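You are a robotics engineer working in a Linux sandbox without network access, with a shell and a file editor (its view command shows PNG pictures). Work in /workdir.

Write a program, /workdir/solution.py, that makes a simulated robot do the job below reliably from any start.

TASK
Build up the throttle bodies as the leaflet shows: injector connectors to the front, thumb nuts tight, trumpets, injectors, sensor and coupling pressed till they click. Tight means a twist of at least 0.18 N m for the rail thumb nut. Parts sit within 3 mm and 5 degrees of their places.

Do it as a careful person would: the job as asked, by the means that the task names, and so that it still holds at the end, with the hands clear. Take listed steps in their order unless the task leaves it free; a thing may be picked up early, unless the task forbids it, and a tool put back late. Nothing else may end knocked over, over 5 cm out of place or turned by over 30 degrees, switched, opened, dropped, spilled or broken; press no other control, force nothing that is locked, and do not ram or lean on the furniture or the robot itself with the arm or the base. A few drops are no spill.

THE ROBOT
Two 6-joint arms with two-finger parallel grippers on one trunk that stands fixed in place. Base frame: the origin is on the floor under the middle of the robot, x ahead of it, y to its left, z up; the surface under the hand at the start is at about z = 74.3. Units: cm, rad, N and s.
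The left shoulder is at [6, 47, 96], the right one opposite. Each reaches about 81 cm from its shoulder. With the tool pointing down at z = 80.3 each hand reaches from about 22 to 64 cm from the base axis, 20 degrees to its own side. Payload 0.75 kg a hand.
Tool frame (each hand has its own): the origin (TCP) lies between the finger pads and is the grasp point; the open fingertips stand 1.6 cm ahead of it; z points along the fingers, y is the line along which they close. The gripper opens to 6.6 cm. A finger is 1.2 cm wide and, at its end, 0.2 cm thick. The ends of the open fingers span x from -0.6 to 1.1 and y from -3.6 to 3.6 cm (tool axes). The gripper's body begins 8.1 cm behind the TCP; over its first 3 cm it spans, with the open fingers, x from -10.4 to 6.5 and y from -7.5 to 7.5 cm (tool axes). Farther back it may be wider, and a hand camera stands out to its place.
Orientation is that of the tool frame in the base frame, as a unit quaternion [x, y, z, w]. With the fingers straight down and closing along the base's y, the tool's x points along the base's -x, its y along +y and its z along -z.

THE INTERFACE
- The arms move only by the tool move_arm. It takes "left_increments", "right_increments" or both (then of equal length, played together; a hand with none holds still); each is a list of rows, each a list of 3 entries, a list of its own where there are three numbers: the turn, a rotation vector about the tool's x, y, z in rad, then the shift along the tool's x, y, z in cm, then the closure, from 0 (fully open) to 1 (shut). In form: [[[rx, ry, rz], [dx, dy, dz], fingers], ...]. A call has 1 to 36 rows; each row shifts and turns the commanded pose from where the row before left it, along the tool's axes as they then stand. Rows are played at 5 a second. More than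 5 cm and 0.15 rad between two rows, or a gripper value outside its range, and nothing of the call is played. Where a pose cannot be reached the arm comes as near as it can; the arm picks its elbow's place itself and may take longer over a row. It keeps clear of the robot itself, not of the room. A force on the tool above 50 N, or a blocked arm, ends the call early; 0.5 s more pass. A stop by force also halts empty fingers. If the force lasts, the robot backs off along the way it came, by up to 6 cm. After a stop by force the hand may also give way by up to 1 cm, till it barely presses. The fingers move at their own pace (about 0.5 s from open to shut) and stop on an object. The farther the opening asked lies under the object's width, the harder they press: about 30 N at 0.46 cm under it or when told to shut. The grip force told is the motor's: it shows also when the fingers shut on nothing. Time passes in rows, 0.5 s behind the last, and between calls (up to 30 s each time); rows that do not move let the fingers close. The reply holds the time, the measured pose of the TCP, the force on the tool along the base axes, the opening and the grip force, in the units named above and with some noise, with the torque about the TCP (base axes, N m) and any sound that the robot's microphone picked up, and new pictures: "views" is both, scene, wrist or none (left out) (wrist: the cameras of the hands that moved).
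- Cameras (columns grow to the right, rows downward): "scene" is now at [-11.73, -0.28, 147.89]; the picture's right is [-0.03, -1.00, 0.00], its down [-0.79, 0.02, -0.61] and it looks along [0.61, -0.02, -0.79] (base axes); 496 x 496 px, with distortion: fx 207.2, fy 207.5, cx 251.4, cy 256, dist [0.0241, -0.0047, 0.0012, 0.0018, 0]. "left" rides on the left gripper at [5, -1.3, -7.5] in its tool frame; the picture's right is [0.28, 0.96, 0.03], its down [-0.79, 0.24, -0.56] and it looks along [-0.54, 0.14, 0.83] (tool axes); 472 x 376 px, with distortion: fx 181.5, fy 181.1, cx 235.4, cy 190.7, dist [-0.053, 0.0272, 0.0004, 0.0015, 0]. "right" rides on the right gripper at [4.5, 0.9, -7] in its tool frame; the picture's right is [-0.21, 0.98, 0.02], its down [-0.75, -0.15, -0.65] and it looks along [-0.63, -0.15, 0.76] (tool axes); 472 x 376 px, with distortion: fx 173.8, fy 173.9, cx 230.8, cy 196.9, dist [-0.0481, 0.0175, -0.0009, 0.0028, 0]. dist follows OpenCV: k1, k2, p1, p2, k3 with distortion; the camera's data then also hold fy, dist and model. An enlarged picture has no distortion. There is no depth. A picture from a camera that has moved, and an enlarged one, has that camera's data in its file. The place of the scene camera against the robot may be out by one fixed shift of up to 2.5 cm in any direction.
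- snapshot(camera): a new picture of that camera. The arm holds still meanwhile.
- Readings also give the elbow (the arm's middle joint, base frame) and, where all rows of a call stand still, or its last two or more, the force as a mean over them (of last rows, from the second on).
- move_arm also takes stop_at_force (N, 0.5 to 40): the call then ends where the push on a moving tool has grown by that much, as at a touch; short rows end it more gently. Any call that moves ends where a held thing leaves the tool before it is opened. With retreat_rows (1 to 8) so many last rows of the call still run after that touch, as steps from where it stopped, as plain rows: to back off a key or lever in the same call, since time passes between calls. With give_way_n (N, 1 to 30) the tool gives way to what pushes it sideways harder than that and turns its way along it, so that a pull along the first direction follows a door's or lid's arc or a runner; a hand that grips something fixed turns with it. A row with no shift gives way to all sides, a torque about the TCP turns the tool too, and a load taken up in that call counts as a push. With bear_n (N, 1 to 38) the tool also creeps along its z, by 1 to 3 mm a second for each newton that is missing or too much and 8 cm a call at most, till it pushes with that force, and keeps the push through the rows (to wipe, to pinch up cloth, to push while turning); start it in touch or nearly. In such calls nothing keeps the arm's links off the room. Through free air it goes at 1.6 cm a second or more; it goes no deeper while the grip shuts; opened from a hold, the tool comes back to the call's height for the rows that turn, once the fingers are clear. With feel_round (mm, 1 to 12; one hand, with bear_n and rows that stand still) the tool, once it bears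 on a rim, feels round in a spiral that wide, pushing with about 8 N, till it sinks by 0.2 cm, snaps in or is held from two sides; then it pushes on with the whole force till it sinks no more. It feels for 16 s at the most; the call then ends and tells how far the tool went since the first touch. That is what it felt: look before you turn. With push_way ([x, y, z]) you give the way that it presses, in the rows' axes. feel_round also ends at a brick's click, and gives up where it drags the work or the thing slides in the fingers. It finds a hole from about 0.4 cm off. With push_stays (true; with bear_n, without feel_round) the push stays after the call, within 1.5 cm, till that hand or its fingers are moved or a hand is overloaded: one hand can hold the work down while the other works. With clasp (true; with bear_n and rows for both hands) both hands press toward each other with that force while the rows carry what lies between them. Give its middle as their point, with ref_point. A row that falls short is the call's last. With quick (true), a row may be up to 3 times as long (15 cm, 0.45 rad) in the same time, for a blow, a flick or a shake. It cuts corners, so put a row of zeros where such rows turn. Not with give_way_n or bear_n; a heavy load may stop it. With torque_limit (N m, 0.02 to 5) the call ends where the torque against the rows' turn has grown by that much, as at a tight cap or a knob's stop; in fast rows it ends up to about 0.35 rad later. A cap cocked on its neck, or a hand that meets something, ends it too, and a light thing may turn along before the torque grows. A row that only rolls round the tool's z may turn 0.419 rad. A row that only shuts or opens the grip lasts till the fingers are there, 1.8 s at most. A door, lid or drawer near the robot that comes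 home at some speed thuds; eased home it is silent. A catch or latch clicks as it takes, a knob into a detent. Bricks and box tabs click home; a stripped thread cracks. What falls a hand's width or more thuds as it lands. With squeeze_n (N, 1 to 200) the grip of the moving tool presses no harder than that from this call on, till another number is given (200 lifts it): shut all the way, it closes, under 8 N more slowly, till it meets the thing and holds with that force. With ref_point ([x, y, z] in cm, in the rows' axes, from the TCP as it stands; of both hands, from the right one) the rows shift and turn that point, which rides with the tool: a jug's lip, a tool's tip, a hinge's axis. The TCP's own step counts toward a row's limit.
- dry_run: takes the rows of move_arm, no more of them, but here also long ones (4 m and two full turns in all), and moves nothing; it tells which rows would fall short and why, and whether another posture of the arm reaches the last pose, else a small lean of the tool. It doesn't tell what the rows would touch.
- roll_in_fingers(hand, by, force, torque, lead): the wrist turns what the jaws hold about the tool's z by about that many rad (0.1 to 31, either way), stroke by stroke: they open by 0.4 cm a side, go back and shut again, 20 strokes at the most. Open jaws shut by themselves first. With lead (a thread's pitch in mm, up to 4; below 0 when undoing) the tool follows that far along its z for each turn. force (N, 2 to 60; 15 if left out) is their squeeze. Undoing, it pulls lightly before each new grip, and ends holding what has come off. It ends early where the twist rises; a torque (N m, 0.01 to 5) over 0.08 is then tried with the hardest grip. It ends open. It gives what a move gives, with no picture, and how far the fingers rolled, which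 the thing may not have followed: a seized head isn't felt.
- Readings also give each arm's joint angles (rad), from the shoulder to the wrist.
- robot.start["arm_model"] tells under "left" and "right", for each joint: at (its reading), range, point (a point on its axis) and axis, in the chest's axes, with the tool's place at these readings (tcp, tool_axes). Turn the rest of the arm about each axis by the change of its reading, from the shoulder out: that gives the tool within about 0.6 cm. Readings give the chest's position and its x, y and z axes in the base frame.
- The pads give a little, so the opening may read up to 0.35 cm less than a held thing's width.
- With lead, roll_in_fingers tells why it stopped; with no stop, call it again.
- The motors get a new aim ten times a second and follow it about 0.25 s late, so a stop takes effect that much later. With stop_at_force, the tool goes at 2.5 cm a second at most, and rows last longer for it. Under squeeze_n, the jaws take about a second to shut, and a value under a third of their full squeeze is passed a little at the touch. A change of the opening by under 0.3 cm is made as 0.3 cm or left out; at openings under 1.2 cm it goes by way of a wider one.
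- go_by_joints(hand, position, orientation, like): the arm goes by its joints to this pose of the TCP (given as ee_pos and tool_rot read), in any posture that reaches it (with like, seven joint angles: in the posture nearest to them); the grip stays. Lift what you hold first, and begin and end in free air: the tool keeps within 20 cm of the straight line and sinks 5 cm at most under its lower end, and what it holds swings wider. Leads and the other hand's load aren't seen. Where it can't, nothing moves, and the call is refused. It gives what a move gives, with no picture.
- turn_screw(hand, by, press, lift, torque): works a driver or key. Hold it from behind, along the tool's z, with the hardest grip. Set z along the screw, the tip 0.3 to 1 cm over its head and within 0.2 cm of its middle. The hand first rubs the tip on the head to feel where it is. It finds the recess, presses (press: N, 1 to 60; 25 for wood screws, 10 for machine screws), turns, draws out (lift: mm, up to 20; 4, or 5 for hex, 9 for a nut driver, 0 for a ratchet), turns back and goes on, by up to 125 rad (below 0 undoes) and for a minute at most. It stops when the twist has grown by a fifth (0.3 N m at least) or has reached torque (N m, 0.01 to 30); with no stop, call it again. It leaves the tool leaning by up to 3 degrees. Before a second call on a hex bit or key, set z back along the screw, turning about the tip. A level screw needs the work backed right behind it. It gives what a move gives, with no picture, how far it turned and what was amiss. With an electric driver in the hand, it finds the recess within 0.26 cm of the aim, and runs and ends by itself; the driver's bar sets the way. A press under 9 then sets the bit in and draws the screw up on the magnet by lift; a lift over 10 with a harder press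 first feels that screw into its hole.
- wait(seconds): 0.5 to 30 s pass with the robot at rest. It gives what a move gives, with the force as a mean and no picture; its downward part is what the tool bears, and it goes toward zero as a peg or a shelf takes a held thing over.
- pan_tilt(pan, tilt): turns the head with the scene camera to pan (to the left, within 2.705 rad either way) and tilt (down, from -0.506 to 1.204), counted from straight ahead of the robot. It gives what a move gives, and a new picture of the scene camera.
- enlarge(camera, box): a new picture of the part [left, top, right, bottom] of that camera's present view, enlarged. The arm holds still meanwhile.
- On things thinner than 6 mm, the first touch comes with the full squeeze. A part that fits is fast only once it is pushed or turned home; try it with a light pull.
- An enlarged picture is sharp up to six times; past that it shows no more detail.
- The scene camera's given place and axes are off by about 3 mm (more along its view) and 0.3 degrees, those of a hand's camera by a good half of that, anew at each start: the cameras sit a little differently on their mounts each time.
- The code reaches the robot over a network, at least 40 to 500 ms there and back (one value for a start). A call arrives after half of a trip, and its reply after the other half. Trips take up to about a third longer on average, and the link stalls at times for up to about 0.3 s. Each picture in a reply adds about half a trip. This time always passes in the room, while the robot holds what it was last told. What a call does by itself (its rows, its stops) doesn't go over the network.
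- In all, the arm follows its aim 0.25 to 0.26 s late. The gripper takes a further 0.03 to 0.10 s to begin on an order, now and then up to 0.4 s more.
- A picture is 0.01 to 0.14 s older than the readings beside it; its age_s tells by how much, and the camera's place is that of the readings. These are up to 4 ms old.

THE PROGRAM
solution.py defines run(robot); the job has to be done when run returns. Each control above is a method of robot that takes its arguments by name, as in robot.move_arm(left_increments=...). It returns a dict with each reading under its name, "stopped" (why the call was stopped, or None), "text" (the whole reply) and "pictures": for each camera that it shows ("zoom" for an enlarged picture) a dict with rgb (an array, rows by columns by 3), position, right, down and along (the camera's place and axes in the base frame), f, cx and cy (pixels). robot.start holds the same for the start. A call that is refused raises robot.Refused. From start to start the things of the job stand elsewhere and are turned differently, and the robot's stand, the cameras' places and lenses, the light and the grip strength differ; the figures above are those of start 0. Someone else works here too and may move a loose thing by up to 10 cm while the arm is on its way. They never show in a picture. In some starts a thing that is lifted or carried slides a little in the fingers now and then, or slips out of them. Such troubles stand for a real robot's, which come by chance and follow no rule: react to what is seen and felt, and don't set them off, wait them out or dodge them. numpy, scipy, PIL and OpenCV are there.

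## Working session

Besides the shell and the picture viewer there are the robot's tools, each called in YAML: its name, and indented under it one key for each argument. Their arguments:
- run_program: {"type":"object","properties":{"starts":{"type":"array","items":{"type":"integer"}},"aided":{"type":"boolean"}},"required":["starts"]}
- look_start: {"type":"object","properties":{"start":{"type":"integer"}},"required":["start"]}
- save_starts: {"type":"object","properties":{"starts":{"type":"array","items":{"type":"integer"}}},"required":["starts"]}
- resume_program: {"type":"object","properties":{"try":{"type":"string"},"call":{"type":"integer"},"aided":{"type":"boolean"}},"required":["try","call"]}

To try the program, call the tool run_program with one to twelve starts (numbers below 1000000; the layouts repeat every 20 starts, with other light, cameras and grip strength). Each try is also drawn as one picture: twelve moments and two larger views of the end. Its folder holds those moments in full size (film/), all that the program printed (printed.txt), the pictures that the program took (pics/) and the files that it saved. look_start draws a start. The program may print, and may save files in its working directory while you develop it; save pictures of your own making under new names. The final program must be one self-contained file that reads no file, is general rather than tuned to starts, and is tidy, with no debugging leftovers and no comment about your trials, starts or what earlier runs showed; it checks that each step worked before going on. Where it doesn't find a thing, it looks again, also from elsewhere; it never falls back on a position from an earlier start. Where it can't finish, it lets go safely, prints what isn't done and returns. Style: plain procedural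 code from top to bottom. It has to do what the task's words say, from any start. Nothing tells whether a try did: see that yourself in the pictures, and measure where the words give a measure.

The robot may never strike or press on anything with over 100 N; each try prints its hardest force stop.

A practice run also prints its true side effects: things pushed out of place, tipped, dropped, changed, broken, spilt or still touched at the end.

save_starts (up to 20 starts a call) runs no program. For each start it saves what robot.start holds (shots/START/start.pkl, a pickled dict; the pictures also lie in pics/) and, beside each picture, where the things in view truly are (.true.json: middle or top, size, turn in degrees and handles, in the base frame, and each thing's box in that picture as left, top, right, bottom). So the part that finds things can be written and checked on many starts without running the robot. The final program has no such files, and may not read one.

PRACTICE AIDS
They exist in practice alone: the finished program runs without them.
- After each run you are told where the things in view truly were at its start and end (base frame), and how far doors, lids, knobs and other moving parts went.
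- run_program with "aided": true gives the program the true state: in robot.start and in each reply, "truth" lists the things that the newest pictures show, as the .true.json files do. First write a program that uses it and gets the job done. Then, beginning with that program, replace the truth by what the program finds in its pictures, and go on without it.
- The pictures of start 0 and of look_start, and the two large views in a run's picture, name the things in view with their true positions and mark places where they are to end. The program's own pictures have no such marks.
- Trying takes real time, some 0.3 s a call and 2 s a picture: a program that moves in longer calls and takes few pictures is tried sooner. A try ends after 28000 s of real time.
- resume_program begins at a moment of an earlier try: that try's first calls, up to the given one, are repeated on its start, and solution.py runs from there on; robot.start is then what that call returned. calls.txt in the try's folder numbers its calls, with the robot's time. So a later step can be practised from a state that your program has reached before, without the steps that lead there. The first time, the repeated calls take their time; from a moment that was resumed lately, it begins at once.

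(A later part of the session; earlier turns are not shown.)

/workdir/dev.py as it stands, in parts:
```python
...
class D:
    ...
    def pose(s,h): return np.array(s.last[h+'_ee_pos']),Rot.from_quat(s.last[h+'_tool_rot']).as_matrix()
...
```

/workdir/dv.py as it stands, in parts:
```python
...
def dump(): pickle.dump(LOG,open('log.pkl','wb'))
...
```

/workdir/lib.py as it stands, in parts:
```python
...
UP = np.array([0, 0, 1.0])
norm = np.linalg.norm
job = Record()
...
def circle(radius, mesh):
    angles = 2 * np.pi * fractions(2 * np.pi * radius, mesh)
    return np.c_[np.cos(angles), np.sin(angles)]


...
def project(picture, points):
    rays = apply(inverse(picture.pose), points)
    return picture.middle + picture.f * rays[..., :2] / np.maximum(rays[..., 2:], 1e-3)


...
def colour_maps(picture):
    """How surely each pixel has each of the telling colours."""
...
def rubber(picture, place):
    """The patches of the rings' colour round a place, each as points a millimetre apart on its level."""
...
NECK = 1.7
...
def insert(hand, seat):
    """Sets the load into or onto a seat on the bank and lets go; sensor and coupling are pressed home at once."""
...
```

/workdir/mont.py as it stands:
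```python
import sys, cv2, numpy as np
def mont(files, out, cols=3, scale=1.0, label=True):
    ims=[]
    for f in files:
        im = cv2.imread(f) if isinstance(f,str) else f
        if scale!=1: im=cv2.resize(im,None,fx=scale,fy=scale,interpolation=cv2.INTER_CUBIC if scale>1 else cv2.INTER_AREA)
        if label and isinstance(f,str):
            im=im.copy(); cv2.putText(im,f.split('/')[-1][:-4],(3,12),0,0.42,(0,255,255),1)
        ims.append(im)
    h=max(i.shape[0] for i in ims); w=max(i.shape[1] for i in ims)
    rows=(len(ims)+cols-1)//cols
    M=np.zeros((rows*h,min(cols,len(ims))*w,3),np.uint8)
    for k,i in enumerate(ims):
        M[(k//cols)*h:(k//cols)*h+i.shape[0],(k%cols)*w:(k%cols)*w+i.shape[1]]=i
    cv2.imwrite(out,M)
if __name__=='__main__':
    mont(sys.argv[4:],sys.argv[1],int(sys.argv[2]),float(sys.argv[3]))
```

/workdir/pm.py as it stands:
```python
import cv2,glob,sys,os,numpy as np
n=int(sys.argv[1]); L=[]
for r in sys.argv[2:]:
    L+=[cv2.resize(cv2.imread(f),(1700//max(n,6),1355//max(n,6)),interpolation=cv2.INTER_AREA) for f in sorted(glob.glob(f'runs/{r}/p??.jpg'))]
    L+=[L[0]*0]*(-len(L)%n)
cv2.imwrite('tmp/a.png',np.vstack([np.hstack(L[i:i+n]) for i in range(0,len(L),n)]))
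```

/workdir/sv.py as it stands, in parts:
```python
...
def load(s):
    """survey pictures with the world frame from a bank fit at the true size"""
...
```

View /workdir/tmp/a.png

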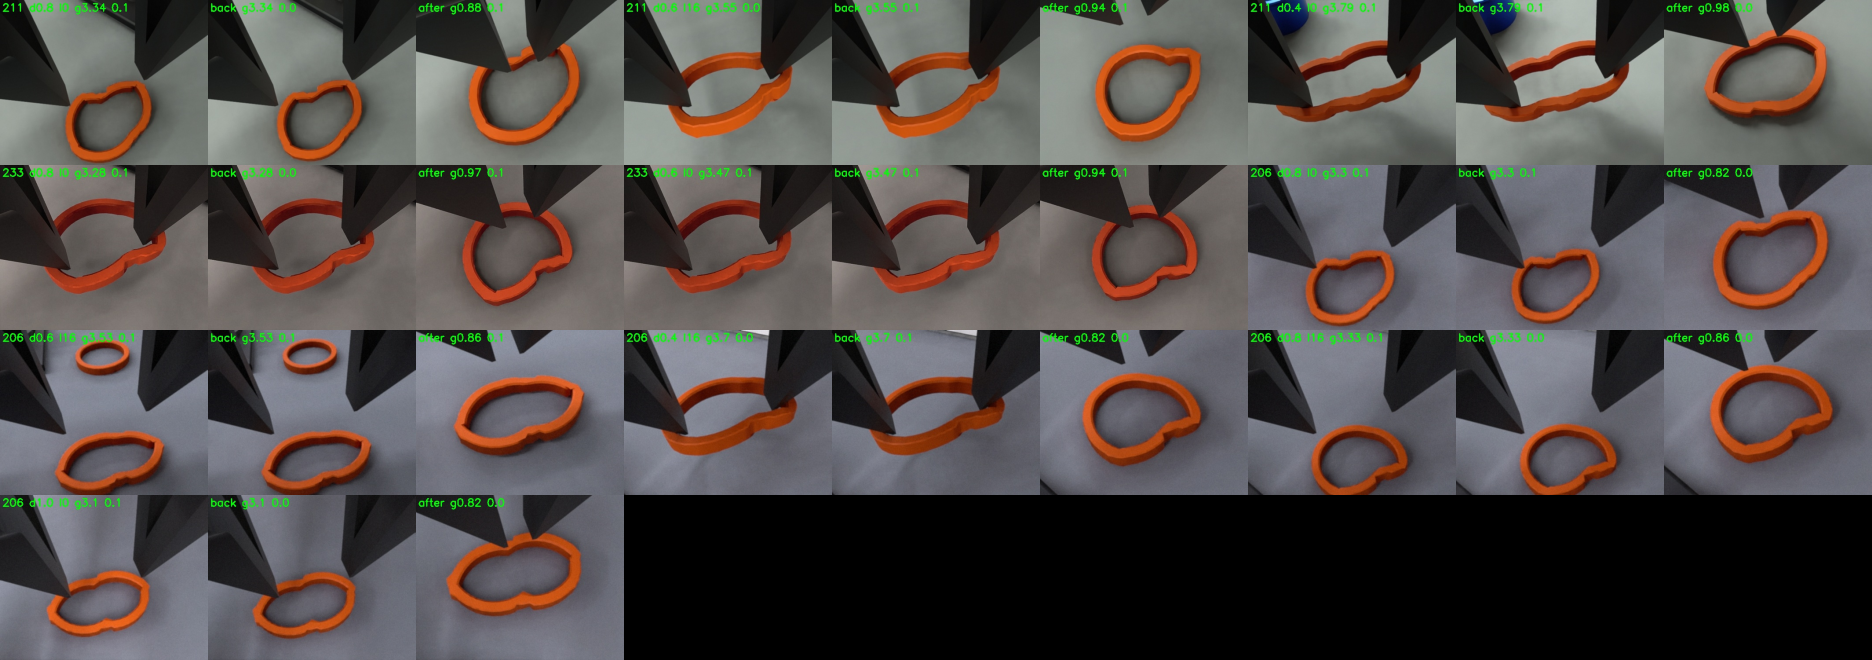

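View /workdir/tmp/b.png

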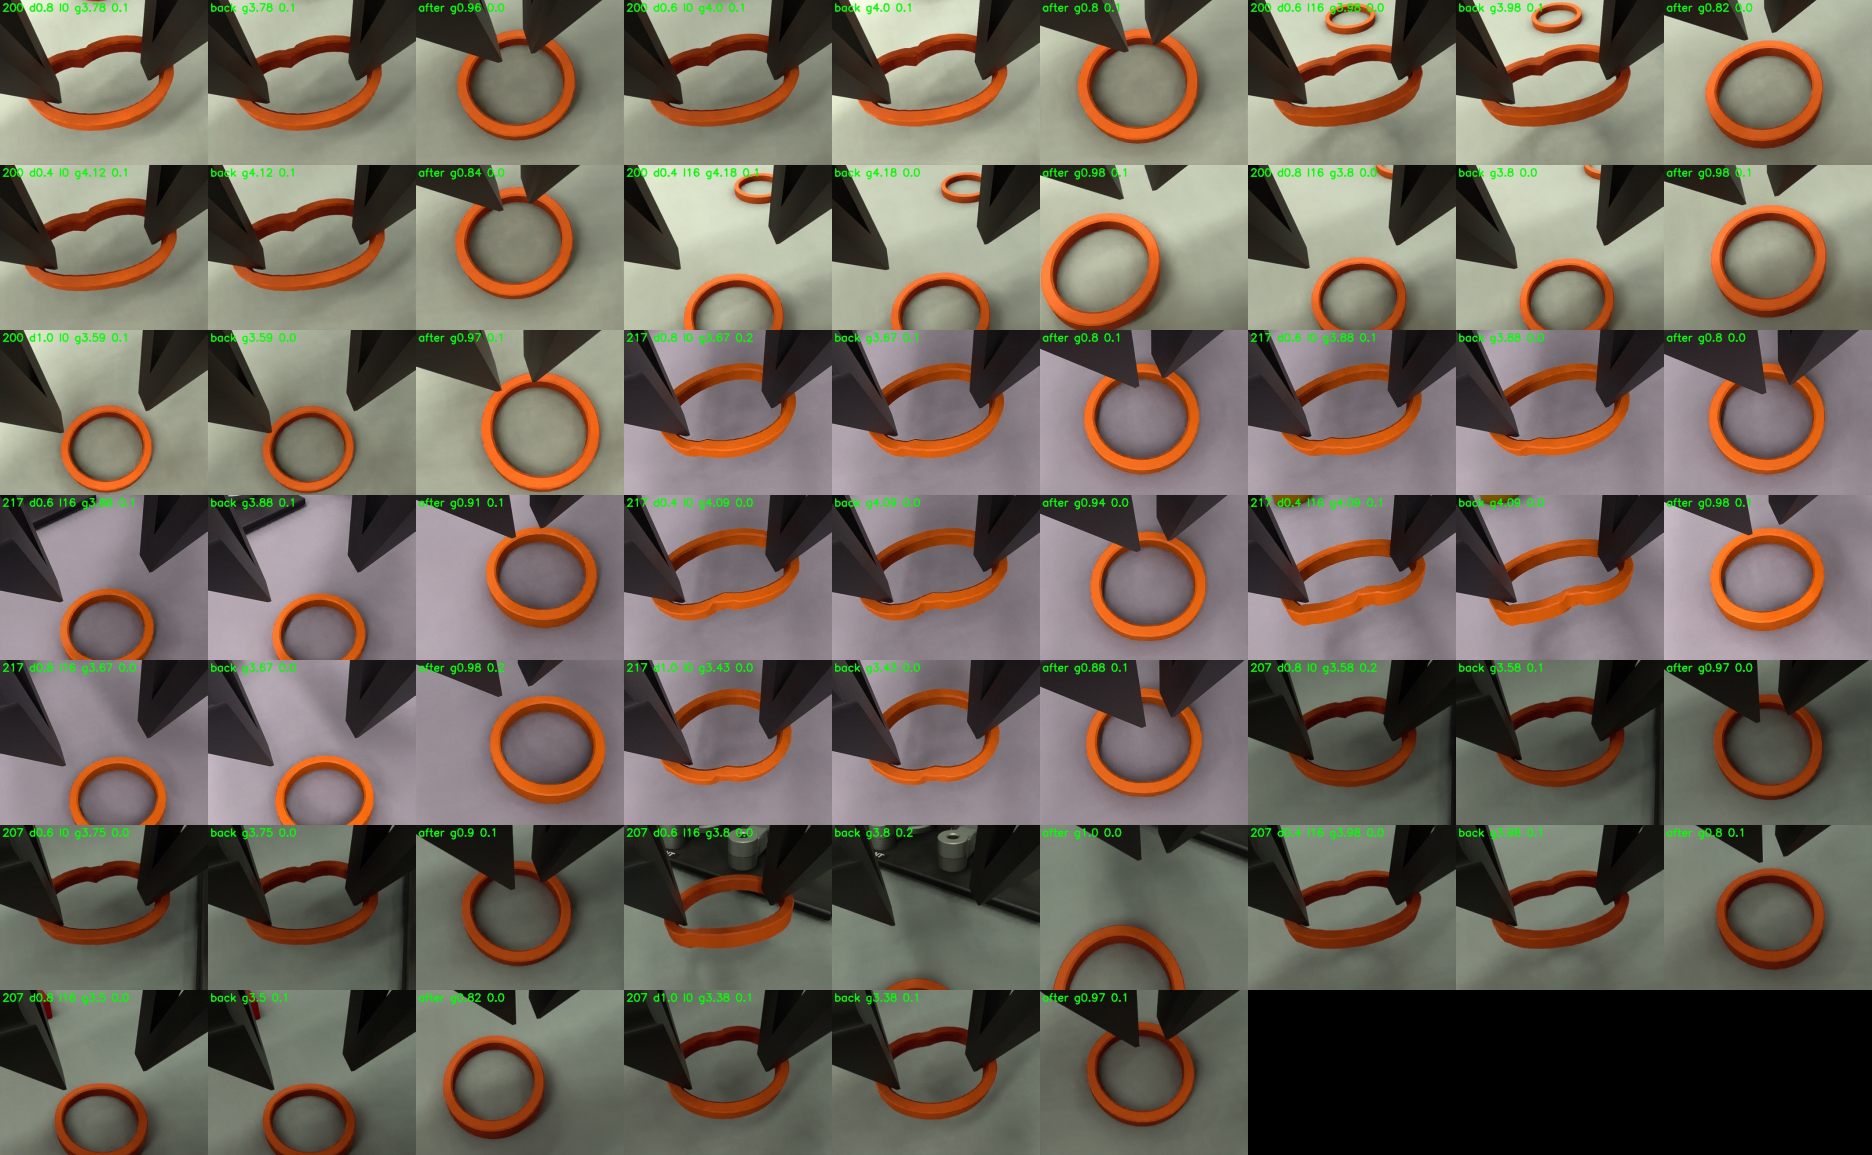

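```bash
cd /workdir; cat src/c_vision.py; python3 - <<'E'
import glob,pickle,sys
sys.path.insert(0,'/workdir')
import lib
S={}
for d in sorted(glob.glob('runs/0[2-4]*/log.pkl')):
    try: st=pickle.load(open(d,'rb'))['states']; s=st['-2'][1]['scale']
    except Exception as e: continue
    S.setdefault(int(d.split('start')[1].split('/')[0])%20,[]).append(round(float(s),3))
print(sorted(S.items()))
E
```

```text
# ---------------------------------------------------------------- pictures

HUES = {'r': (0, 10), 'o': (18, 10), 'y': (44, 14), 'g': (130, 40), 'b': (220, 25)}
SURE = 0.52


def given_pose(picture):
    """A camera's pose as the robot reports it."""
    axes = Rotation.from_matrix(np.c_[picture['right'], picture['down'], picture['along']])
    return frame(axes.as_matrix(), picture['position'])


def camera_pose(camera, given, errors):
    """Where a camera truly is, by the calibrated errors."""
    if camera == 'scene':
        return given @ turn(*errors)
    mount = job.arms[camera].mount
    joints = inverse_kinematics(camera, given @ inverse(mount))
    return true_pose(camera, joints, errors) @ nudge(errors[16:], mount[:3, 3]) @ mount


def zoom(camera, point=None, radius=None, window=None):
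    """An enlarged picture of the ball round a point, or of a window of the camera's view."""
    lens = job.lenses[camera]
    if window is None:
        given = given_pose(lens) if camera == 'scene' else read_pose(camera) @ job.arms[camera].mount
        ray = apply(inverse(camera_pose(camera, given, job.errors[camera])), point)
        depth, size = max(ray[2], 1.0), np.array(lens['rgb'].shape[1::-1])
        half = size / 2 * np.clip(2 * lens['f'] * radius * norm(ray) / depth ** 2 / size[1], 1 / 6, 1)
        flat = ray[:2] / depth
        middle = (lens['cx'], lens['cy']) + lens['f'] * flat * (1 + lens.get('dist', [0])[0] * min(flat @ flat, 1))
        middle = np.clip(middle, half, size - half)
        window = np.r_[middle - half, middle + half]
    shot = job.robot.enlarge(camera=camera, box=[float(v) for v in window])['pictures']['zoom']
    given = given_pose(shot)
    return Record(camera=camera, rgb=shot['rgb'], f=shot['f'], middle=np.array([shot['cx'], shot['cy']]), given=given,
                  pose=camera_pose(camera, given, job.errors[camera]), maps={}, screens=[])


def project(picture, points):
    rays = apply(inverse(picture.pose), points)
    return picture.middle + picture.f * rays[..., :2] / np.maximum(rays[..., 2:], 1e-3)


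def sight(picture, pixels):
    """The world directions of pixels."""
    flat = (np.asarray(pixels) - picture.middle) / picture.f
    return unit(flat @ picture.pose[:3, :2].T + picture.pose[:3, 2])


def at_height(picture, pixels, height):
    rays, eye = sight(picture, pixels), picture.pose[:3, 3]
    return eye + rays * (height - eye[2]) / np.minimum(rays[..., 2:], -1e-3)


def gradients(picture):
    if 'gradients' not in picture.maps:
        image = np.log(cv2.GaussianBlur(picture.rgb.astype(np.float32), (0, 0), 1.0) + 30)
        picture.maps['gradients'] = [cv2.Sobel(image, cv2.CV_32F, k, 1 - k, scale=1 / 8) for k in (1, 0)]
    return picture.maps['gradients']


def edge_maps(picture):
    """For eight directions, how well each pixel suits an edge with that normal."""
    if 'edges' not in picture.maps:
        gx, gy = gradients(picture)
        xx, xy, yy = (gx * gx).sum(2), (gx * gy).sum(2), (gy * gy).sum(2)
        across = [np.sqrt(abs(c * c * xx + 2 * c * s * xy + s * s * yy))
                  for c, s in ((float(np.cos(a)), float(np.sin(a))) for a in np.arange(8) * np.pi / 8)]
        maps = []
        for k in range(8):
            strength = np.maximum(across[k] - 1.5 * across[k - 4] - 0.01, 0)
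            strength = cv2.GaussianBlur(strength / (strength + 0.05), (0, 0), 2.0)
            maps.append(strength - 0.7 * cv2.blur(strength, (25, 25)))
        picture.maps['edges'] = maps
    return picture.maps['edges']


def colour_maps(picture):
    """How surely each pixel has each of the telling colours."""
    if 'colours' not in picture.maps:
        image = cv2.GaussianBlur((picture.rgb / job.greys[picture.camera]).astype(np.float32), (0, 0), 0.8)
        hue, saturation, value = cv2.split(cv2.cvtColor(image, cv2.COLOR_RGB2HSV))
        vivid = np.clip((saturation * value / (value + 0.15) - 0.12) / 0.15, 0, 1)
        maps = {colour: vivid * np.clip(3 - 2 * abs((hue - middle + 180) % 360 - 180) / width, 0, 1)
                for colour, (middle, width) in HUES.items()}
        dark = np.clip((0.6 - value) / 0.15, 0, 1)
        picture.maps['colours'] = dict(maps, k=dark * (1 - vivid), s=(1 - dark) * (1 - vivid))
    return picture.maps['colours']


def in_view(picture, shape, pose, points):
    """Which points of a shape show: in the picture, and behind neither the shape nor one of the picture's screens."""
    world, eye = apply(pose, points), picture.pose[:3, 3]
    pixels = project(picture, world)
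    shown = ((pixels > 2) & (pixels < np.array(picture.rgb.shape[1::-1]) - 3)).all(1)
    for body, place in [(shape, pose)] + picture.screens:
        near = shown & (norm(np.cross(unit(world - eye), apply(place, body.centre) - eye), axis=1) < body.radius)
        if near.any():
            back = inverse(place)
            shown[near] = ~hidden(body, apply(back, world[near]), apply(back, eye))
    return shown


def plainness(picture, shape, pose):
    """1 for a shape in plain view, less for one of which little shows."""
    return min(1, 0.4 + 2.5 * in_view(picture, shape, pose, shape.skin[::len(shape.skin) // 400 * 2 + 1]).mean())


def edge_samples(picture, shape, pose, spacing=4):
    """World points, pixels and pixel normals of the edges that a shape should show."""
    eye = apply(inverse(pose), picture.pose[:3, 3])
    pixel = norm(eye - shape.centre) / picture.f
    points, tangents = contour(shape, eye, max(1, round(3 * spacing * pixel / shape.mesh)))
    shown = in_view(picture, shape, pose, points)
    world = apply(pose, points[shown])
    pixels = project(picture, world)
    run = project(picture, apply(pose, (points + pixel * tangents)[shown])) - pixels
    keep = norm(run, axis=1) > 0.25
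    return world[keep], pixels[keep], unit(run[keep, ::-1] * (1, -1))


def nearest_edges(picture, pixels, normals, reach):
    """How far along each normal the likeliest edge lies, and its weight."""
    steps = np.arange(-reach, reach + 0.1, 0.5)
    x, y = ((pixels[:, k, None] + steps * normals[:, k, None]).astype(np.float32) for k in (0, 1))
    gx, gy = (cv2.remap(g, x, y, cv2.INTER_CUBIC) for g in gradients(picture))
    nx, ny = normals.T[:, :, None, None]
    across, along = norm(gx * nx + gy * ny, axis=2), norm(gx * ny - gy * nx, axis=2)
    left, mid, right = across[:, :-2], across[:, 1:-1], across[:, 2:]
    weight = ((mid >= left) & (mid > right) & (mid > 0.025) & (along[:, 1:-1] < 0.5 * mid)) * mid / (mid + 0.08)
    offset = steps[1:-1] + 0.25 * np.clip((left - right) / np.minimum(left - 2 * mid + right, -1e-9), -1, 1)
    best = np.arange(len(pixels)), (weight * np.exp(-0.5 * (offset / (0.6 * reach)) ** 2)).argmax(1)
    return offset[best], weight[best]


def fit(pictures, shape, pose, spread, axes=np.eye(3), expected=None, reaches=(8, 6, 4, 3, 2, 2)):
    """Fits a pose to the edges in pictures. The spread tells how far it may shift along and turn about the axes.

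    Gives the pose, the share of its edges that were found, and the information on a nudge about the shape's centre.
    """
    expected = pose if expected is None else expected
    both = np.kron(np.eye(2), axes)
    prior = both @ np.diag(1 / np.square(spread)) @ both.T
    for reach in reaches:
        pivot = apply(pose, shape.centre)
        rows = []
        for picture in pictures:
            world, pixels, normals = edge_samples(picture, shape, pose)
            if len(world):
                slopes = [((project(picture, apply(nudge(step, pivot), world)) - pixels) * normals).sum(1) / 1e-4
                          for step in 1e-4 * np.eye(6)]
                rows.append(np.array([*slopes, *nearest_edges(picture, pixels, normals, reach)]))
        if not rows:
            return pose, 0.0, prior
        rows = np.hstack(rows)
        slopes, offsets, step = rows[:6], rows[6], np.zeros(6)
        pull = prior @ step_of(expected @ inverse(pose), pivot)
        for width in (0.5, 0.5, 0.25, 0.25, 0.25):
            weights = 0.3 * rows[7] / (1 + ((offsets - step @ slopes) / (width * reach)) ** 2) ** 2
            information = (slopes * weights) @ slopes.T + prior
            step = np.linalg.solve(information, slopes @ (weights * offsets) + pull)
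        pose = nudge(step, pivot) @ pose
    return pose, np.mean((rows[7] > 0) & (abs(offsets - step @ slopes) < reaches[-1] / 2)), information


def best_shift(layers, reach, stride):
    """The pixel shift at which points collect most from their maps; a layer is (map, pixels, weight)."""
    reach = int(reach / stride + 1) * stride
    total = np.zeros((2 * reach // stride + 1,) * 2, np.float32)
    for image, pixels, weight in layers:
        if len(pixels):
            padded = cv2.copyMakeBorder(image, reach, reach, reach, reach, cv2.BORDER_CONSTANT)
            total += weight * sum(padded[v:v + 2 * reach + 1:stride, u:u + 2 * reach + 1:stride]
                                  for u, v in pixels.round().astype(int))
    return np.array(np.unravel_index(total.argmax(), total.shape))[::-1] * stride - reach, total.max()


def edge_layers(picture, shape, pose, spacing):
    _, pixels, normals = edge_samples(picture, shape, pose, spacing)
    ways = np.round(bearing(normals.T) / (np.pi / 8)) % 8
    return [(image, pixels[ways == k], 1 / (len(pixels) + 5)) for k, image in enumerate(edge_maps(picture))]


def colour_layers(picture, shape, pose):
    maps = colour_maps(picture)
    picks = np.flatnonzero(np.isin(shape.colours, list(maps)))
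    picks = picks[::len(picks) // 400 * 2 + 1]
    picks = picks[in_view(picture, shape, pose, shape.skin[picks])]
    pixels = [project(picture, apply(pose, shape.skin[picks[shape.colours[picks] == colour]])) for colour in maps]
    total = sum(np.sqrt(len(some)) for some in pixels) + 0.5
    return [(image, some, 1 / total / np.sqrt(len(some))) for image, some in zip(maps.values(), pixels) if len(some)]


def swing(picture, point, pixels):
    """The turn about the camera that moves a point's image by so many pixels."""
    eye = picture.pose[:3, 3]
    axis = np.cross(unit(point - eye), sight(picture, project(picture, point) + pixels))
    return nudge(np.r_[0, 0, 0, axis], eye)


def rubber(picture, place):
    """The patches of the rings' colour round a place, each as points a millimetre apart on its level."""
    points = place + np.mgrid[-7:7:0.1, -7:7:0.1, 0:1].T[0]
    pixels = project(picture, points).astype(np.float32)
    mask = (cv2.remap(colour_maps(picture)['o'], pixels, None, cv2.INTER_LINEAR) > 0.5).astype(np.uint8)
    count, labels = cv2.connectedComponents(cv2.dilate(cv2.erode(mask, np.ones((3, 3))), np.ones((7, 7))))
    return [points[mask * labels == label] for label in range(1, count)]


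def match_limp(picture, place, reach):
    """Looks for a ring that is out of round, by its colour and size alone; gives its pose, or None."""
    for points in sorted(rubber(picture, place[2] + 0.4), key=lambda points: norm(points.mean(0) - place)):
        middle, sides, _ = cv2.minAreaRect(points[:, :2].astype(np.float32))
        if 400 < len(points) < 1600 and 4 < max(sides) < 7.5 and min(sides) > 2 and norm(middle - place[:2]) < reach:
            return shift(*middle, place[2])
    return None


def match(picture, kind, guesses, reach, spread, axes=np.eye(3)):
    """Looks for a thing within so many cm of some guessed poses; gives the best pose and a score from 0 to 1."""
    shape, starts, results = shape_of(kind), [], []
    for guess in guesses:
        centre = apply(guess, shape.centre)
        size = picture.f / norm(centre - picture.pose[:3, 3])
        layers = edge_layers(picture, shape, guess, np.clip(shape.radius * size / 12, 2, 8))
        layers += [(image, pixels, weight / 3) for image, pixels, weight in colour_layers(picture, shape, guess)]
        pixels, score = best_shift(layers, reach * size, 2)
        pose = shift(*(apply(swing(picture, centre, pixels), centre) - centre)) @ guess
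        starts.append((score * plainness(picture, shape, pose), guess, pose))
    starts[1:] = sorted(starts[1:], key=lambda start: -start[0])
    reaches = np.round(np.geomspace(np.clip(shape.radius * size / 9, 4, 12), 3, 7))
    for _, guess, pose in starts[:5]:
        pose, found, _ = fit([picture], shape, pose, spread, axes, guess, reaches)
        score = np.sqrt(found * sum(weight * image[tuple(pixels.round().astype(int).T[::-1])].sum()
                                    for image, pixels, weight in colour_layers(picture, shape, pose)))
        results.append((pose, score))
    limp = match_limp(picture, guesses[0][:3, 3], reach + 1) if kind == 'ring' else None
    if limp is not None:
        results.append((limp, SURE + 0.02))
    return max(results, key=lambda result: result[1] * (1.1 if result[0][2, 2] > 0.9 else 1))


[(0, [0.988, 0.989]), (1, [0.958]), (2, [0.96, 0.976]), (3, [0.961, 0.951, 0.951]), (4, [0.956, 0.944, 0.954]), (6, [0.922, 0.921, 0.922]), (7, [0.953, 0.955]), (11, [0.92, 0.926, 0.924, 0.926, 0.925]), (12, [0.945]), (13, [0.926, 0.92, 0.918, 0.918]), (15, [0.937, 0.941, 0.94, 0.94]), (16, [0.958, 0.957]), (17, [0.975, 0.971, 0.976, 0.973])]
```

```bash
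cd /workdir; cat ed.py build.sh vm.py | head -80; cat > t47.py <<'E'
import sys,glob,pickle; sys.path.insert(0,'/workdir')
from dv import *
ims=[]
for f in sorted(glob.glob('runs/044_start2[013][136]/m*.pkl')+glob.glob('runs/043_start2[13][13]/m*.pkl')):
    r=pickle.load(open(f,'rb'))
    if r.kind!='ring' or r.who not in('see_loose','still_there') or r.q>.7: continue
    job.scale=r.scale; job.greys=r.greys; job.shapes={}
    p=r.guesses[0][:3,3]
    out=[]
    for pts in rubber(r.pic,p+.4*UP):
        m,s,a=cv2.minAreaRect(pts[:,:2].astype(np.float32)); out.append((len(pts),np.round(np.array(m)-p[:2],1),np.round(s,1)))
    print(f[5:],r.who,round(r.q,2),out)
E
python3 t47.py | cut -c1-200 | awk 'NR<=60'
```

```text
import glob,re
def setdef(name,new,after=None):
    """replace a top-level def (or add after another one)"""
    for p in sorted(glob.glob('/workdir/src/*.py')):
        s=open(p).read(); m=re.search(r'^def %s\(.*?(?=^\S|\Z)'%(after or name),s.replace('\ndef ','\ndef '),re.S|re.M) if False else None
        i=s.find('\ndef %s('%(after or name))
        if i<0: continue
        m=re.search(r'\n\n\n(?=\S)',s[i:]); j=i+m.start() if m else len(s.rstrip('\n'))
        new=new.strip('\n')
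        s=s[:j]+'\n\n\n'+new+s[j:] if after else s[:i]+'\n'+new+s[j:] if new else s[:i-2]+s[j:]
        open(p,'w').write(s); return
    raise SystemExit('no def '+(after or name))
def sub(a,b):
    hits=[p for p in glob.glob('/workdir/src/*.py') if a in open(p).read()]
    assert len(hits)==1 and open(hits[0]).read().count(a)==1,(a,hits)
    s=open(hits[0]).read(); open(hits[0],'w').write(s.replace(a,b))
#!/bin/sh
cd /workdir && cat src/*.py > lib.py && python3 -c "import lib"
import cv2,sys
from mont import mont
# vm.py kind who,who scale cols run[:from:to]...
ims=[]; kind,who,sc,cols=sys.argv[1:5]
for a in sys.argv[5:]:
  run,lo,hi=(a.split(':')+[0,99999])[:3]
  for l in open(f'runs/{run}/trace.txt'):
    w=l.split()
    if w[1]=='SEE' and w[2]!='identify' and int(lo)<=int(w[0])<=int(hi) and kind in(w[4],w[5],'-') and (who=='-' or w[2] in who.split(',')):
        im=cv2.resize(cv2.imread(f'runs/{run}/v{int(w[0]):04d}.jpg'),None,fx=float(sc),fy=float(sc),interpolation=cv2.INTER_AREA); cv2.putText(im,f'{run[-3:]} {w[0]} {w[2][-5:]} {w[-1]}',(2,12),0,.42,(0,255,255)); ims.append(im)
print(len(ims)); mont(ims,'tmp/a.png',int(cols))
043_start211/m0183.pkl see_loose 0.43 [(818, array([-0.4, -0.8]), array([4. , 5.3]))]
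043_start211/m0305.pkl see_loose 0.5 [(931, array([ 0.2, -0.3]), array([5.1, 4.1]))]
043_start211/m0319.pkl see_loose 0.5 [(908, array([-0., -0.]), array([5. , 4.1]))]
043_start211/m0333.pkl see_loose 0.49 [(923, array([-0. , -0.1]), array([5.1, 4.1]))]
043_start211/m0347.pkl see_loose 0.51 [(924, array([-0. , -0.1]), array([5.1, 4.1]))]
043_start211/m0361.pkl see_loose 0.5 [(923, array([-0. , -0.1]), array([5.1, 4.1]))]
043_start211/m0375.pkl see_loose 0.41 [(796, array([0.1, 0. ]), array([4. , 5.3]))]
043_start211/m0388.pkl see_loose 0.41 [(804, array([0.1, 0.1]), array([4. , 5.3]))]
043_start211/m0401.pkl see_loose 0.49 [(907, array([-0.,  0.]), array([5. , 4.1]))]
043_start211/m0415.pkl see_loose 0.5 [(920, array([-0. , -0.1]), array([5.1, 4.1]))]
043_start211/m0429.pkl see_loose 0.5 [(917, array([-0. , -0.1]), array([5.1, 4.1]))]
043_start211/m0443.pkl see_loose 0.4 [(793, array([0., 0.]), array([4. , 5.3]))]
043_start211/m0456.pkl see_loose 0.5 [(928, array([-0. , -0.1]), array([5.1, 4.1]))]
043_start231/m0339.pkl see_loose 0.38 [(812, array([-0.3, -0.5]), array([3.8, 5.3]))]
043_start231/m0463.pkl see_loose 0.45 [(924, array([ 0.3, -0.5]), array([5.4, 4. ]))]
043_start231/m0478.pkl see_loose 0.47 [(905, array([-0.3,  0.2]), array([5.4, 3.9]))]
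043_start231/m0493.pkl see_loose 0.46 [(910, array([-0.4,  0.2]), array([5.4, 4. ]))]
043_start231/m0508.pkl see_loose 0.44 [(901, array([-0.4,  0.2]), array([5.4, 3.9]))]
043_start231/m0523.pkl see_loose 0.46 [(905, array([-0.4,  0.2]), array([5.4, 4. ]))]
043_start231/m0538.pkl see_loose 0.46 [(895, array([-0.4,  0.2]), array([5.4, 3.9]))]
043_start231/m0553.pkl see_loose 0.45 [(911, array([-0. ,  0.2]), array([5.4, 3.9]))]
043_start231/m0568.pkl see_loose 0.46 [(903, array([-0.4,  0.2]), array([5.4, 4. ]))]
043_start231/m0583.pkl see_loose 0.46 [(911, array([-0.4,  0.2]), array([5.4, 4. ]))]
043_start231/m0598.pkl see_loose 0.44 [(903, array([-0.3,  0.2]), array([5.4, 3.9]))]
043_start231/m0613.pkl see_loose 0.46 [(900, array([-0.4,  0.2]), array([5.3, 3.9]))]
043_start231/m0628.pkl see_loose 0.46 [(909, array([-0.4,  0.2]), array([5.4, 4. ]))]
043_start233/m0209.pkl see_loose 0.63 [(768, array([-0.3,  0.1]), array([4.1, 4.8]))]
043_start233/m0233.pkl still_there 0.0 [(1011, array([-4.9, -3.7]), array([3.2, 5.7])), (454, array([ 3.9, -6.2]), array([1.7, 4.8]))]
043_start233/m0237.pkl see_loose 0.61 [(796, array([ 0., -0.]), array([4.4, 4.8]))]
043_start233/m0444.pkl see_loose 0.4 [(758, array([0.6, 0.1]), array([3.1, 5.3]))]
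043_start233/m0457.pkl see_loose 0.4 [(765, array([0.6, 0.1]), array([3.1, 5.3]))]
043_start233/m0559.pkl see_loose 0.4 [(761, array([1. , 0.1]), array([3.1, 5.3]))]
043_start233/m0572.pkl see_loose 0.4 [(761, array([0.6, 0.1]), array([3.1, 5.3]))]
043_start233/m0585.pkl see_loose 0.4 [(767, array([0.7, 0.1]), array([3.1, 5.3]))]
043_start233/m0603.pkl see_loose 0.4 [(758, array([0.6, 0.1]), array([3.1, 5.3]))]
043_start233/m0616.pkl see_loose 0.4 [(759, array([0.6, 0.1]), array([3.1, 5.3]))]
043_start233/m0662.pkl see_loose 0.4 [(753, array([1. , 0.1]), array([3.1, 5.3]))]
043_start233/m0708.pkl see_loose 0.4 [(754, array([1. , 0.1]), array([3.1, 5.3]))]
044_start206/m0106.pkl see_loose 0.43 [(762, array([-0.4, -0.5]), array([3.9, 5.1]))]
044_start206/m0139.pkl see_loose 0.31 [(755, array([ 0.1, -0. ]), array([3.3, 6. ]))]
044_start206/m0171.pkl see_loose 0.6 [(935, array([-0.2,  0.3]), array([4.4, 4.9]))]
044_start206/m0187.pkl see_loose 0.58 [(858, array([ 0.1, -0. ]), array([4.3, 5.2]))]
044_start211/m0106.pkl see_loose 0.48 [(827, array([-0.2, -0.6]), array([4. , 5.1]))]
044_start211/m0138.pkl see_loose 0.55 [(829, array([-0.6,  0.1]), array([4.8, 4.5]))]
044_start211/m0155.pkl see_loose 0.4 [(1122, array([ 0.4, -0.1]), array([5.9, 4.1]))]
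044_start233/m0108.pkl see_loose 0.52 [(698, array([-0.2,  0.3]), array([4.1, 4.9]))]
044_start233/m0131.pkl see_loose 0.5 [(639, array([-0.2, -0.1]), array([3.9, 4.6]))]
044_start233/m0145.pkl see_loose 0.5 [(696, array([0. , 0.3]), array([4.1, 4.8]))]
044_start233/m0158.pkl see_loose 0.48 [(683, array([0. , 0.3]), array([4.1, 4.8]))]
044_start233/m0171.pkl see_loose 0.49 [(675, array([0. , 0.3]), array([4. , 4.8]))]
044_start233/m0185.pkl see_loose 0.51 [(697, array([0. , 0.3]), array([4.1, 4.8]))]
```

```bash
cd /workdir; for s in 115 211 212 217 231 233; do echo "== $s"; grep -hE "VARIANT|SITS ring|inspect . ring|push_ring>glide|place_ring>travel" runs/043_start$s/trace.txt | sed -E 's/ t[0-9]+ .*(push_ring|place_ring).*/ \1/; s/SEE inspect . ring \[.*\] q/q/; s/\[ +/[/g; s/ +/ /g; s/SITS ring//' | tr '\n' ';' | cut -c1-1300; echo; done; rm -f tmp/a.png; python3 pm.py 8 043_start217 043_start233
```

```text
== 115
178 place_ring;182 VARIANT C;223 q 0.8;223  [-7.11 2.09 5.27] [-0.3 -0.7] 0.2;241 place_ring;245 VARIANT B;265 q 0.59;265  [0.1 2.08 6.27] [-2.6 0.8] -0.1;284 place_ring;287 VARIANT C;319 q 0.61;319  [7.15 1.96 6.47] [-0.3 3. ] 0.1;

== 211
210 place_ring;214 VARIANT C;251 q 0.65;251  [-7.07 2.12 6.4 ] [-0.8 -0.7] -0.0;

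== 212
182 place_ring;187 VARIANT B;206 q 0.85;206  [-6.99 2.25 5.93] [-1.7 -0.4] 0.3;225 place_ring;229 VARIANT C;259 q 0.8;259  [0.1 2.05 5.85] [0.2 -0.4] 0.0;296 place_ring;299 VARIANT B;321 q 0.88;321  [6.97 2.1 6.05] [0. 1.1] 0.2;

== 217
164 place_ring;168 VARIANT C;210 q 0.34;210  [-7.69 2.09 7.23] [1.3 -4.6] -0.8;214 VARIANT B;233 q 0.36;233  [-7.37 2.28 7.75] [0.8 -1.9] 91.7;236 VARIANT C;269 q 0.83;269  [-7.39 2.08 6.08] [-1.8 -2.4] 91.7;328 place_ring;332 VARIANT B;353 q 0.91;353  [-0.24 2.14 6.09] [-1.1 1. ] 0.2;357 VARIANT C;387 q 0.89;387  [-0.23 2.15 6.11] [-1.2 0.9] 91.9;390 VARIANT B;413 q 0.89;413  [-0.24 2.15 6.11] [-1.2 1.1] 91.9;417 VARIANT C;448 q 0.91;448  [-0.25 2.15 6.1 ] [-1.1 1.1] 91.9;451 VARIANT B;528 place_ring;531 VARIANT C;565 q 0.91;565  [7.35 2.34 6.13] [-1. -0.4] 0.0;570 VARIANT B;592 q 0.93;592  [7.34 2.36 6.11] [-0.8 -0.6] 91.8;

== 231
365 place_ring;369 VARIANT C;408 q 0.84;408  [-7.08 2.21 5.94] [0.1 0.2] 0.0;

== 233
245 place_ring;248 VARIANT C;286 q 0.74;286  [-6.89 2.05 5.64] [1.4 1.1] -0.8;291 VARIANT B;313 q 0.67;313  [-6.89 2. 5.92] [-0.3 3. ] 90.3;319 VARIANT C;355 q 0.7;355  [-6.92 2.06 5.69] [0.3 0.8] 90.0;360 VARIANT B;378 q 0.66;378  [-6.89 1.97 5.97] [-0.4 3.2] 90.0;383 VARIANT C;418 q 0.68;418  [-6.89 1.97 5.95] [-0.6 3.2] 90.0;421 VARIANT B;482 place_ring;487 VARIANT C;518 q 0.66;518  [0.14 1.95 5.79] [1.6 0.2] -0.3;
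```

View /workdir/tmp/a.png

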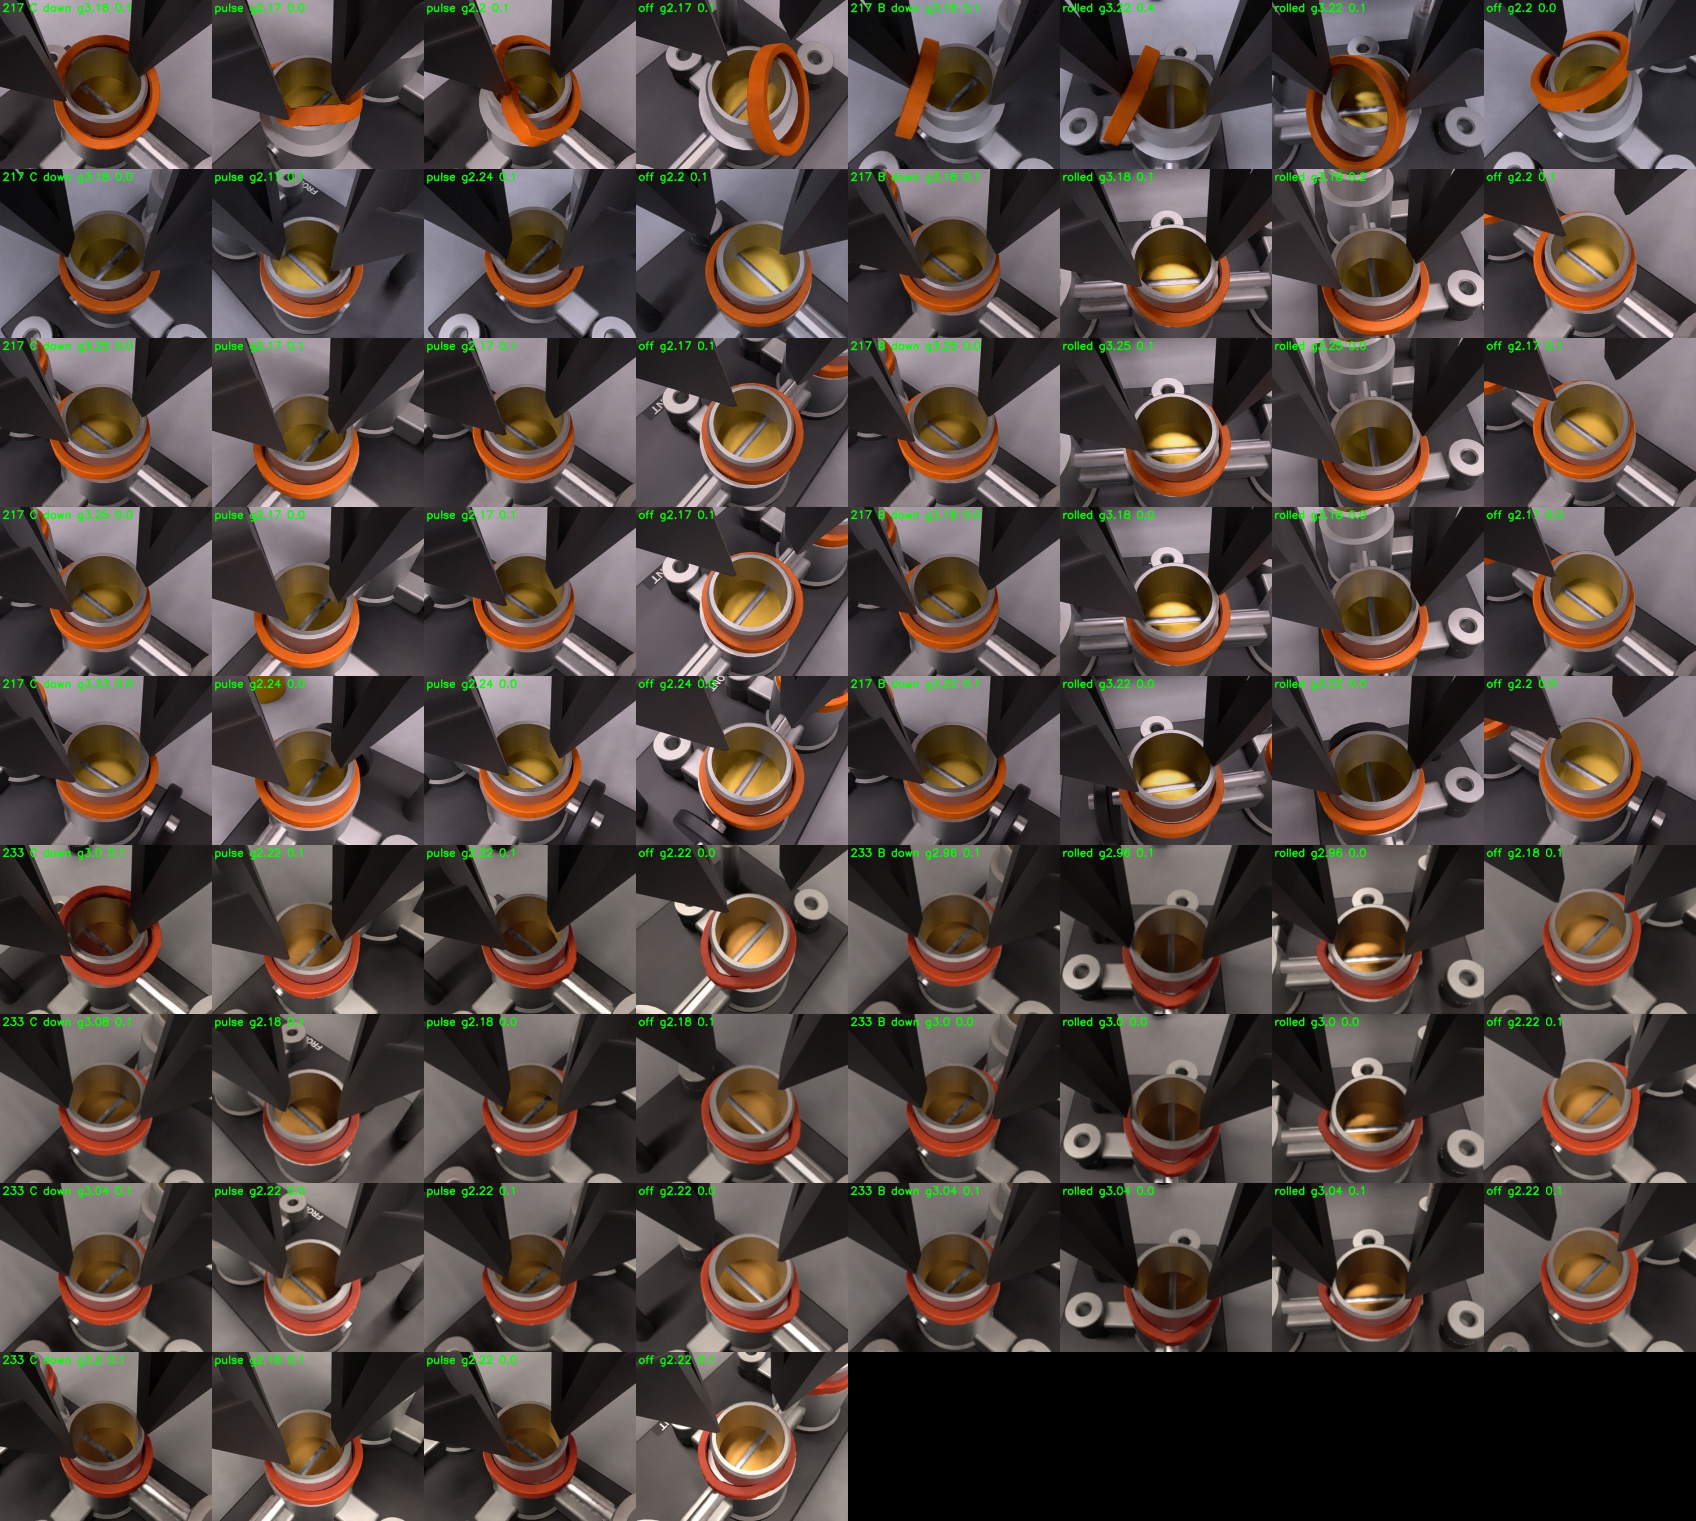

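```bash
cd /workdir; rm -f tmp/a.png; python3 pm.py 8 043_start115 043_start212 043_start211 043_start231; cat > t48.py <<'E'
import sys,glob,pickle; sys.path.insert(0,'/workdir')
from dv import *
ims=[]
for f in sorted(glob.glob('runs/04[23]_start*/m*.pkl')+glob.glob('runs/039_start*/m*.pkl')):
    r=pickle.load(open(f,'rb'))
    if r.kind!='ring' or r.who!='inspect': continue
    ims.append(f)
pickle.dump(ims,open('tmp/insp.pkl','wb')); print(len(ims))
E
python3 t48.py
```

```text
77
```

View /workdir/tmp/a.png

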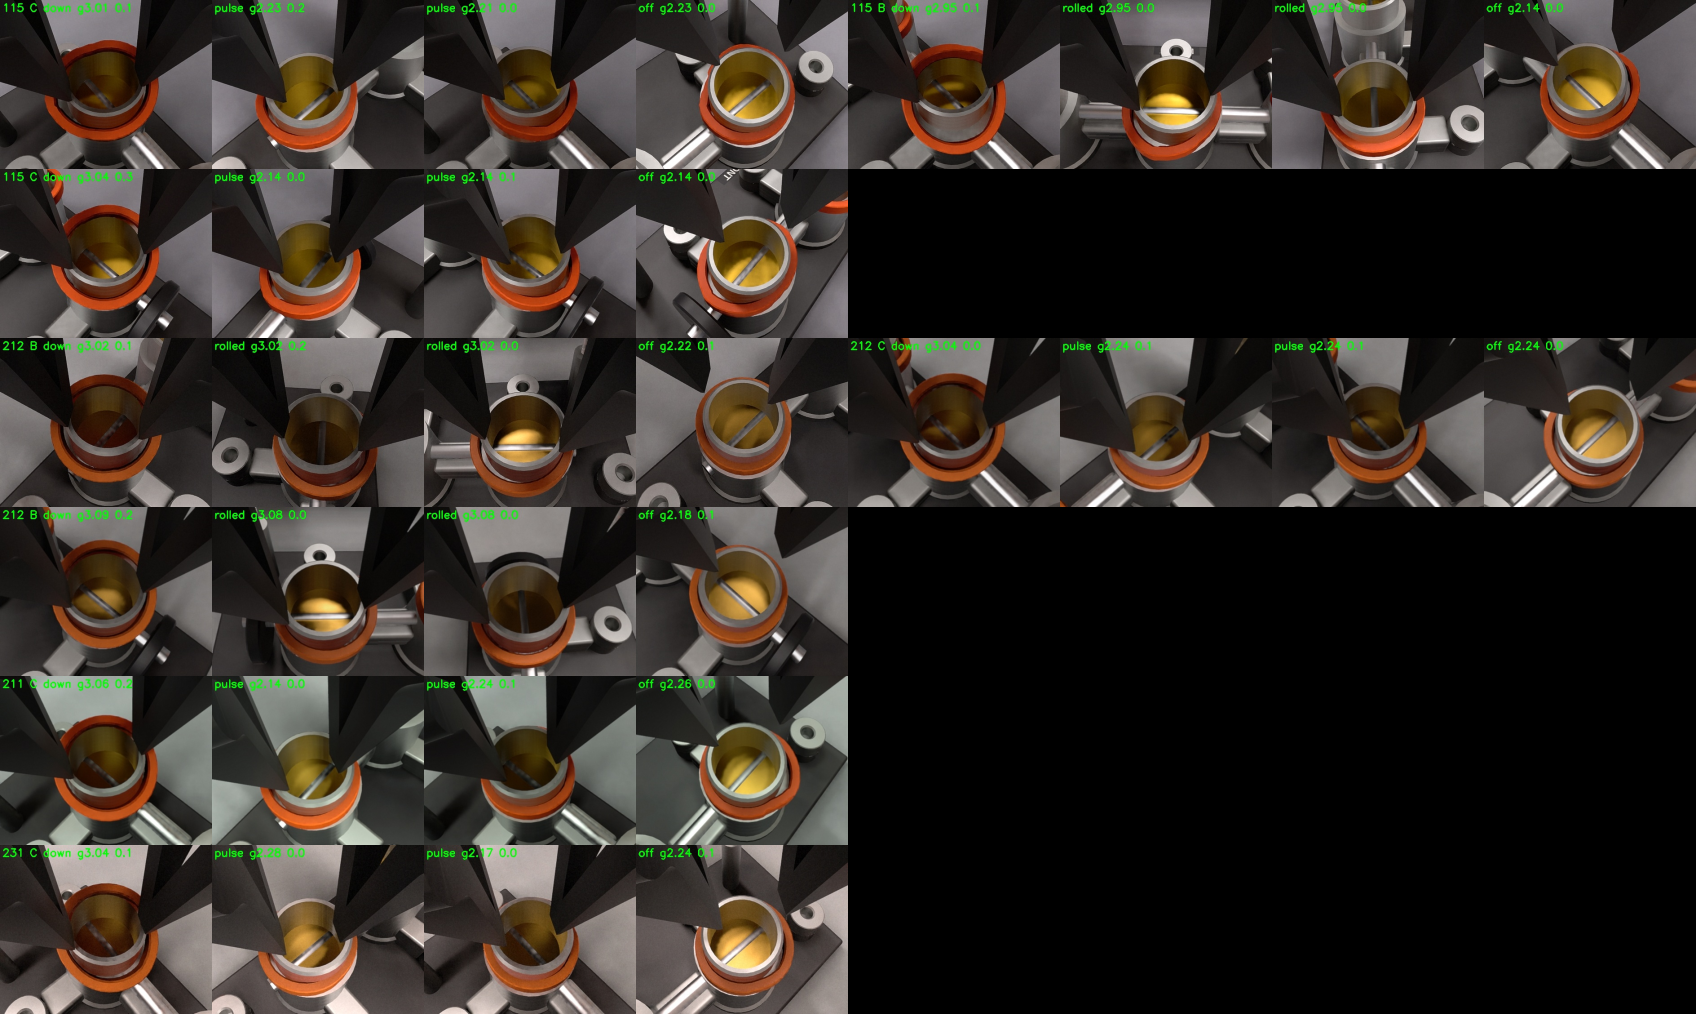

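```bash
cd /workdir; cat > t48.py <<'E'
import sys,glob,pickle; sys.path.insert(0,'/workdir')
from dv import *
ims=[]; last=None
for f in pickle.load(open('tmp/insp.pkl','rb')):
    r=pickle.load(open(f,'rb')); job.scale=r.scale; job.greys=r.greys; job.shapes={}
    small=cv2.resize(r.pic.rgb,(24,20),interpolation=cv2.INTER_AREA).astype(float)
    if last is not None and abs(small-last).mean()<9: continue
    last=small
    home=r.guesses[2][:3,3]; rim=home+NECK*job.scale*UP
    n=[int(np.sum(norm(p-rim,axis=1)<1.75*job.scale)) for p in rubber(r.pic,rim)]
    im=r.pic.rgb[:,:,::-1].copy(); m=(colour_maps(r.pic)['o']>.5).astype(np.uint8)
    cv2.drawContours(im,cv2.findContours(m,cv2.RETR_LIST,cv2.CHAIN_APPROX_NONE)[0],-1,(255,255,0),1)
    for u,v in project(r.pic,rim+1.75*job.scale*np.c_[circle(24),np.zeros(24)]) : cv2.circle(im,(int(u),int(v)),2,(0,255,0),-1)
    im=cv2.resize(im[::-1,::-1],None,fx=.45,fy=.45,interpolation=cv2.INTER_AREA)
    cv2.putText(im,f'{f[14:17]} {f[-7:-4]} q{r.q:.2f} h{r.pose[2,3]-home[2]:.1f} t{np.degrees(np.arccos(r.pose[2,2])):.0f} n{max(n,default=0)}',(2,12),0,.36,(0,255,255)); ims.append(im)
print(len(ims)); mont(ims,'tmp/a.png',8)
E
rm -f tmp/a.png; grep -n -A3 "def circle" src/*.py; python3 t48.py
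```

```text
src/b_shapes.py:52:def circle(radius, mesh):
src/b_shapes.py-53-    angles = 2 * np.pi * fractions(2 * np.pi * radius, mesh)
src/b_shapes.py-54-    return np.c_[np.cos(angles), np.sin(angles)]
src/b_shapes.py-55-Traceback (most recent call last):
  File "/workdir/t48.py", line 13, in <module>
    for u,v in project(r.pic,rim+1.75*job.scale*np.c_[circle(24),np.zeros(24)]) : cv2.circle(im,(int(u),int(v)),2,(0,255,0),-1)
                                                      ~~~~~~^^^^
TypeError: circle() missing 1 required positional argument: 'mesh'
```

View /workdir/tmp/a.png

```text
The path /workdir/tmp/a.png does not exist. Please provide a valid path.
```

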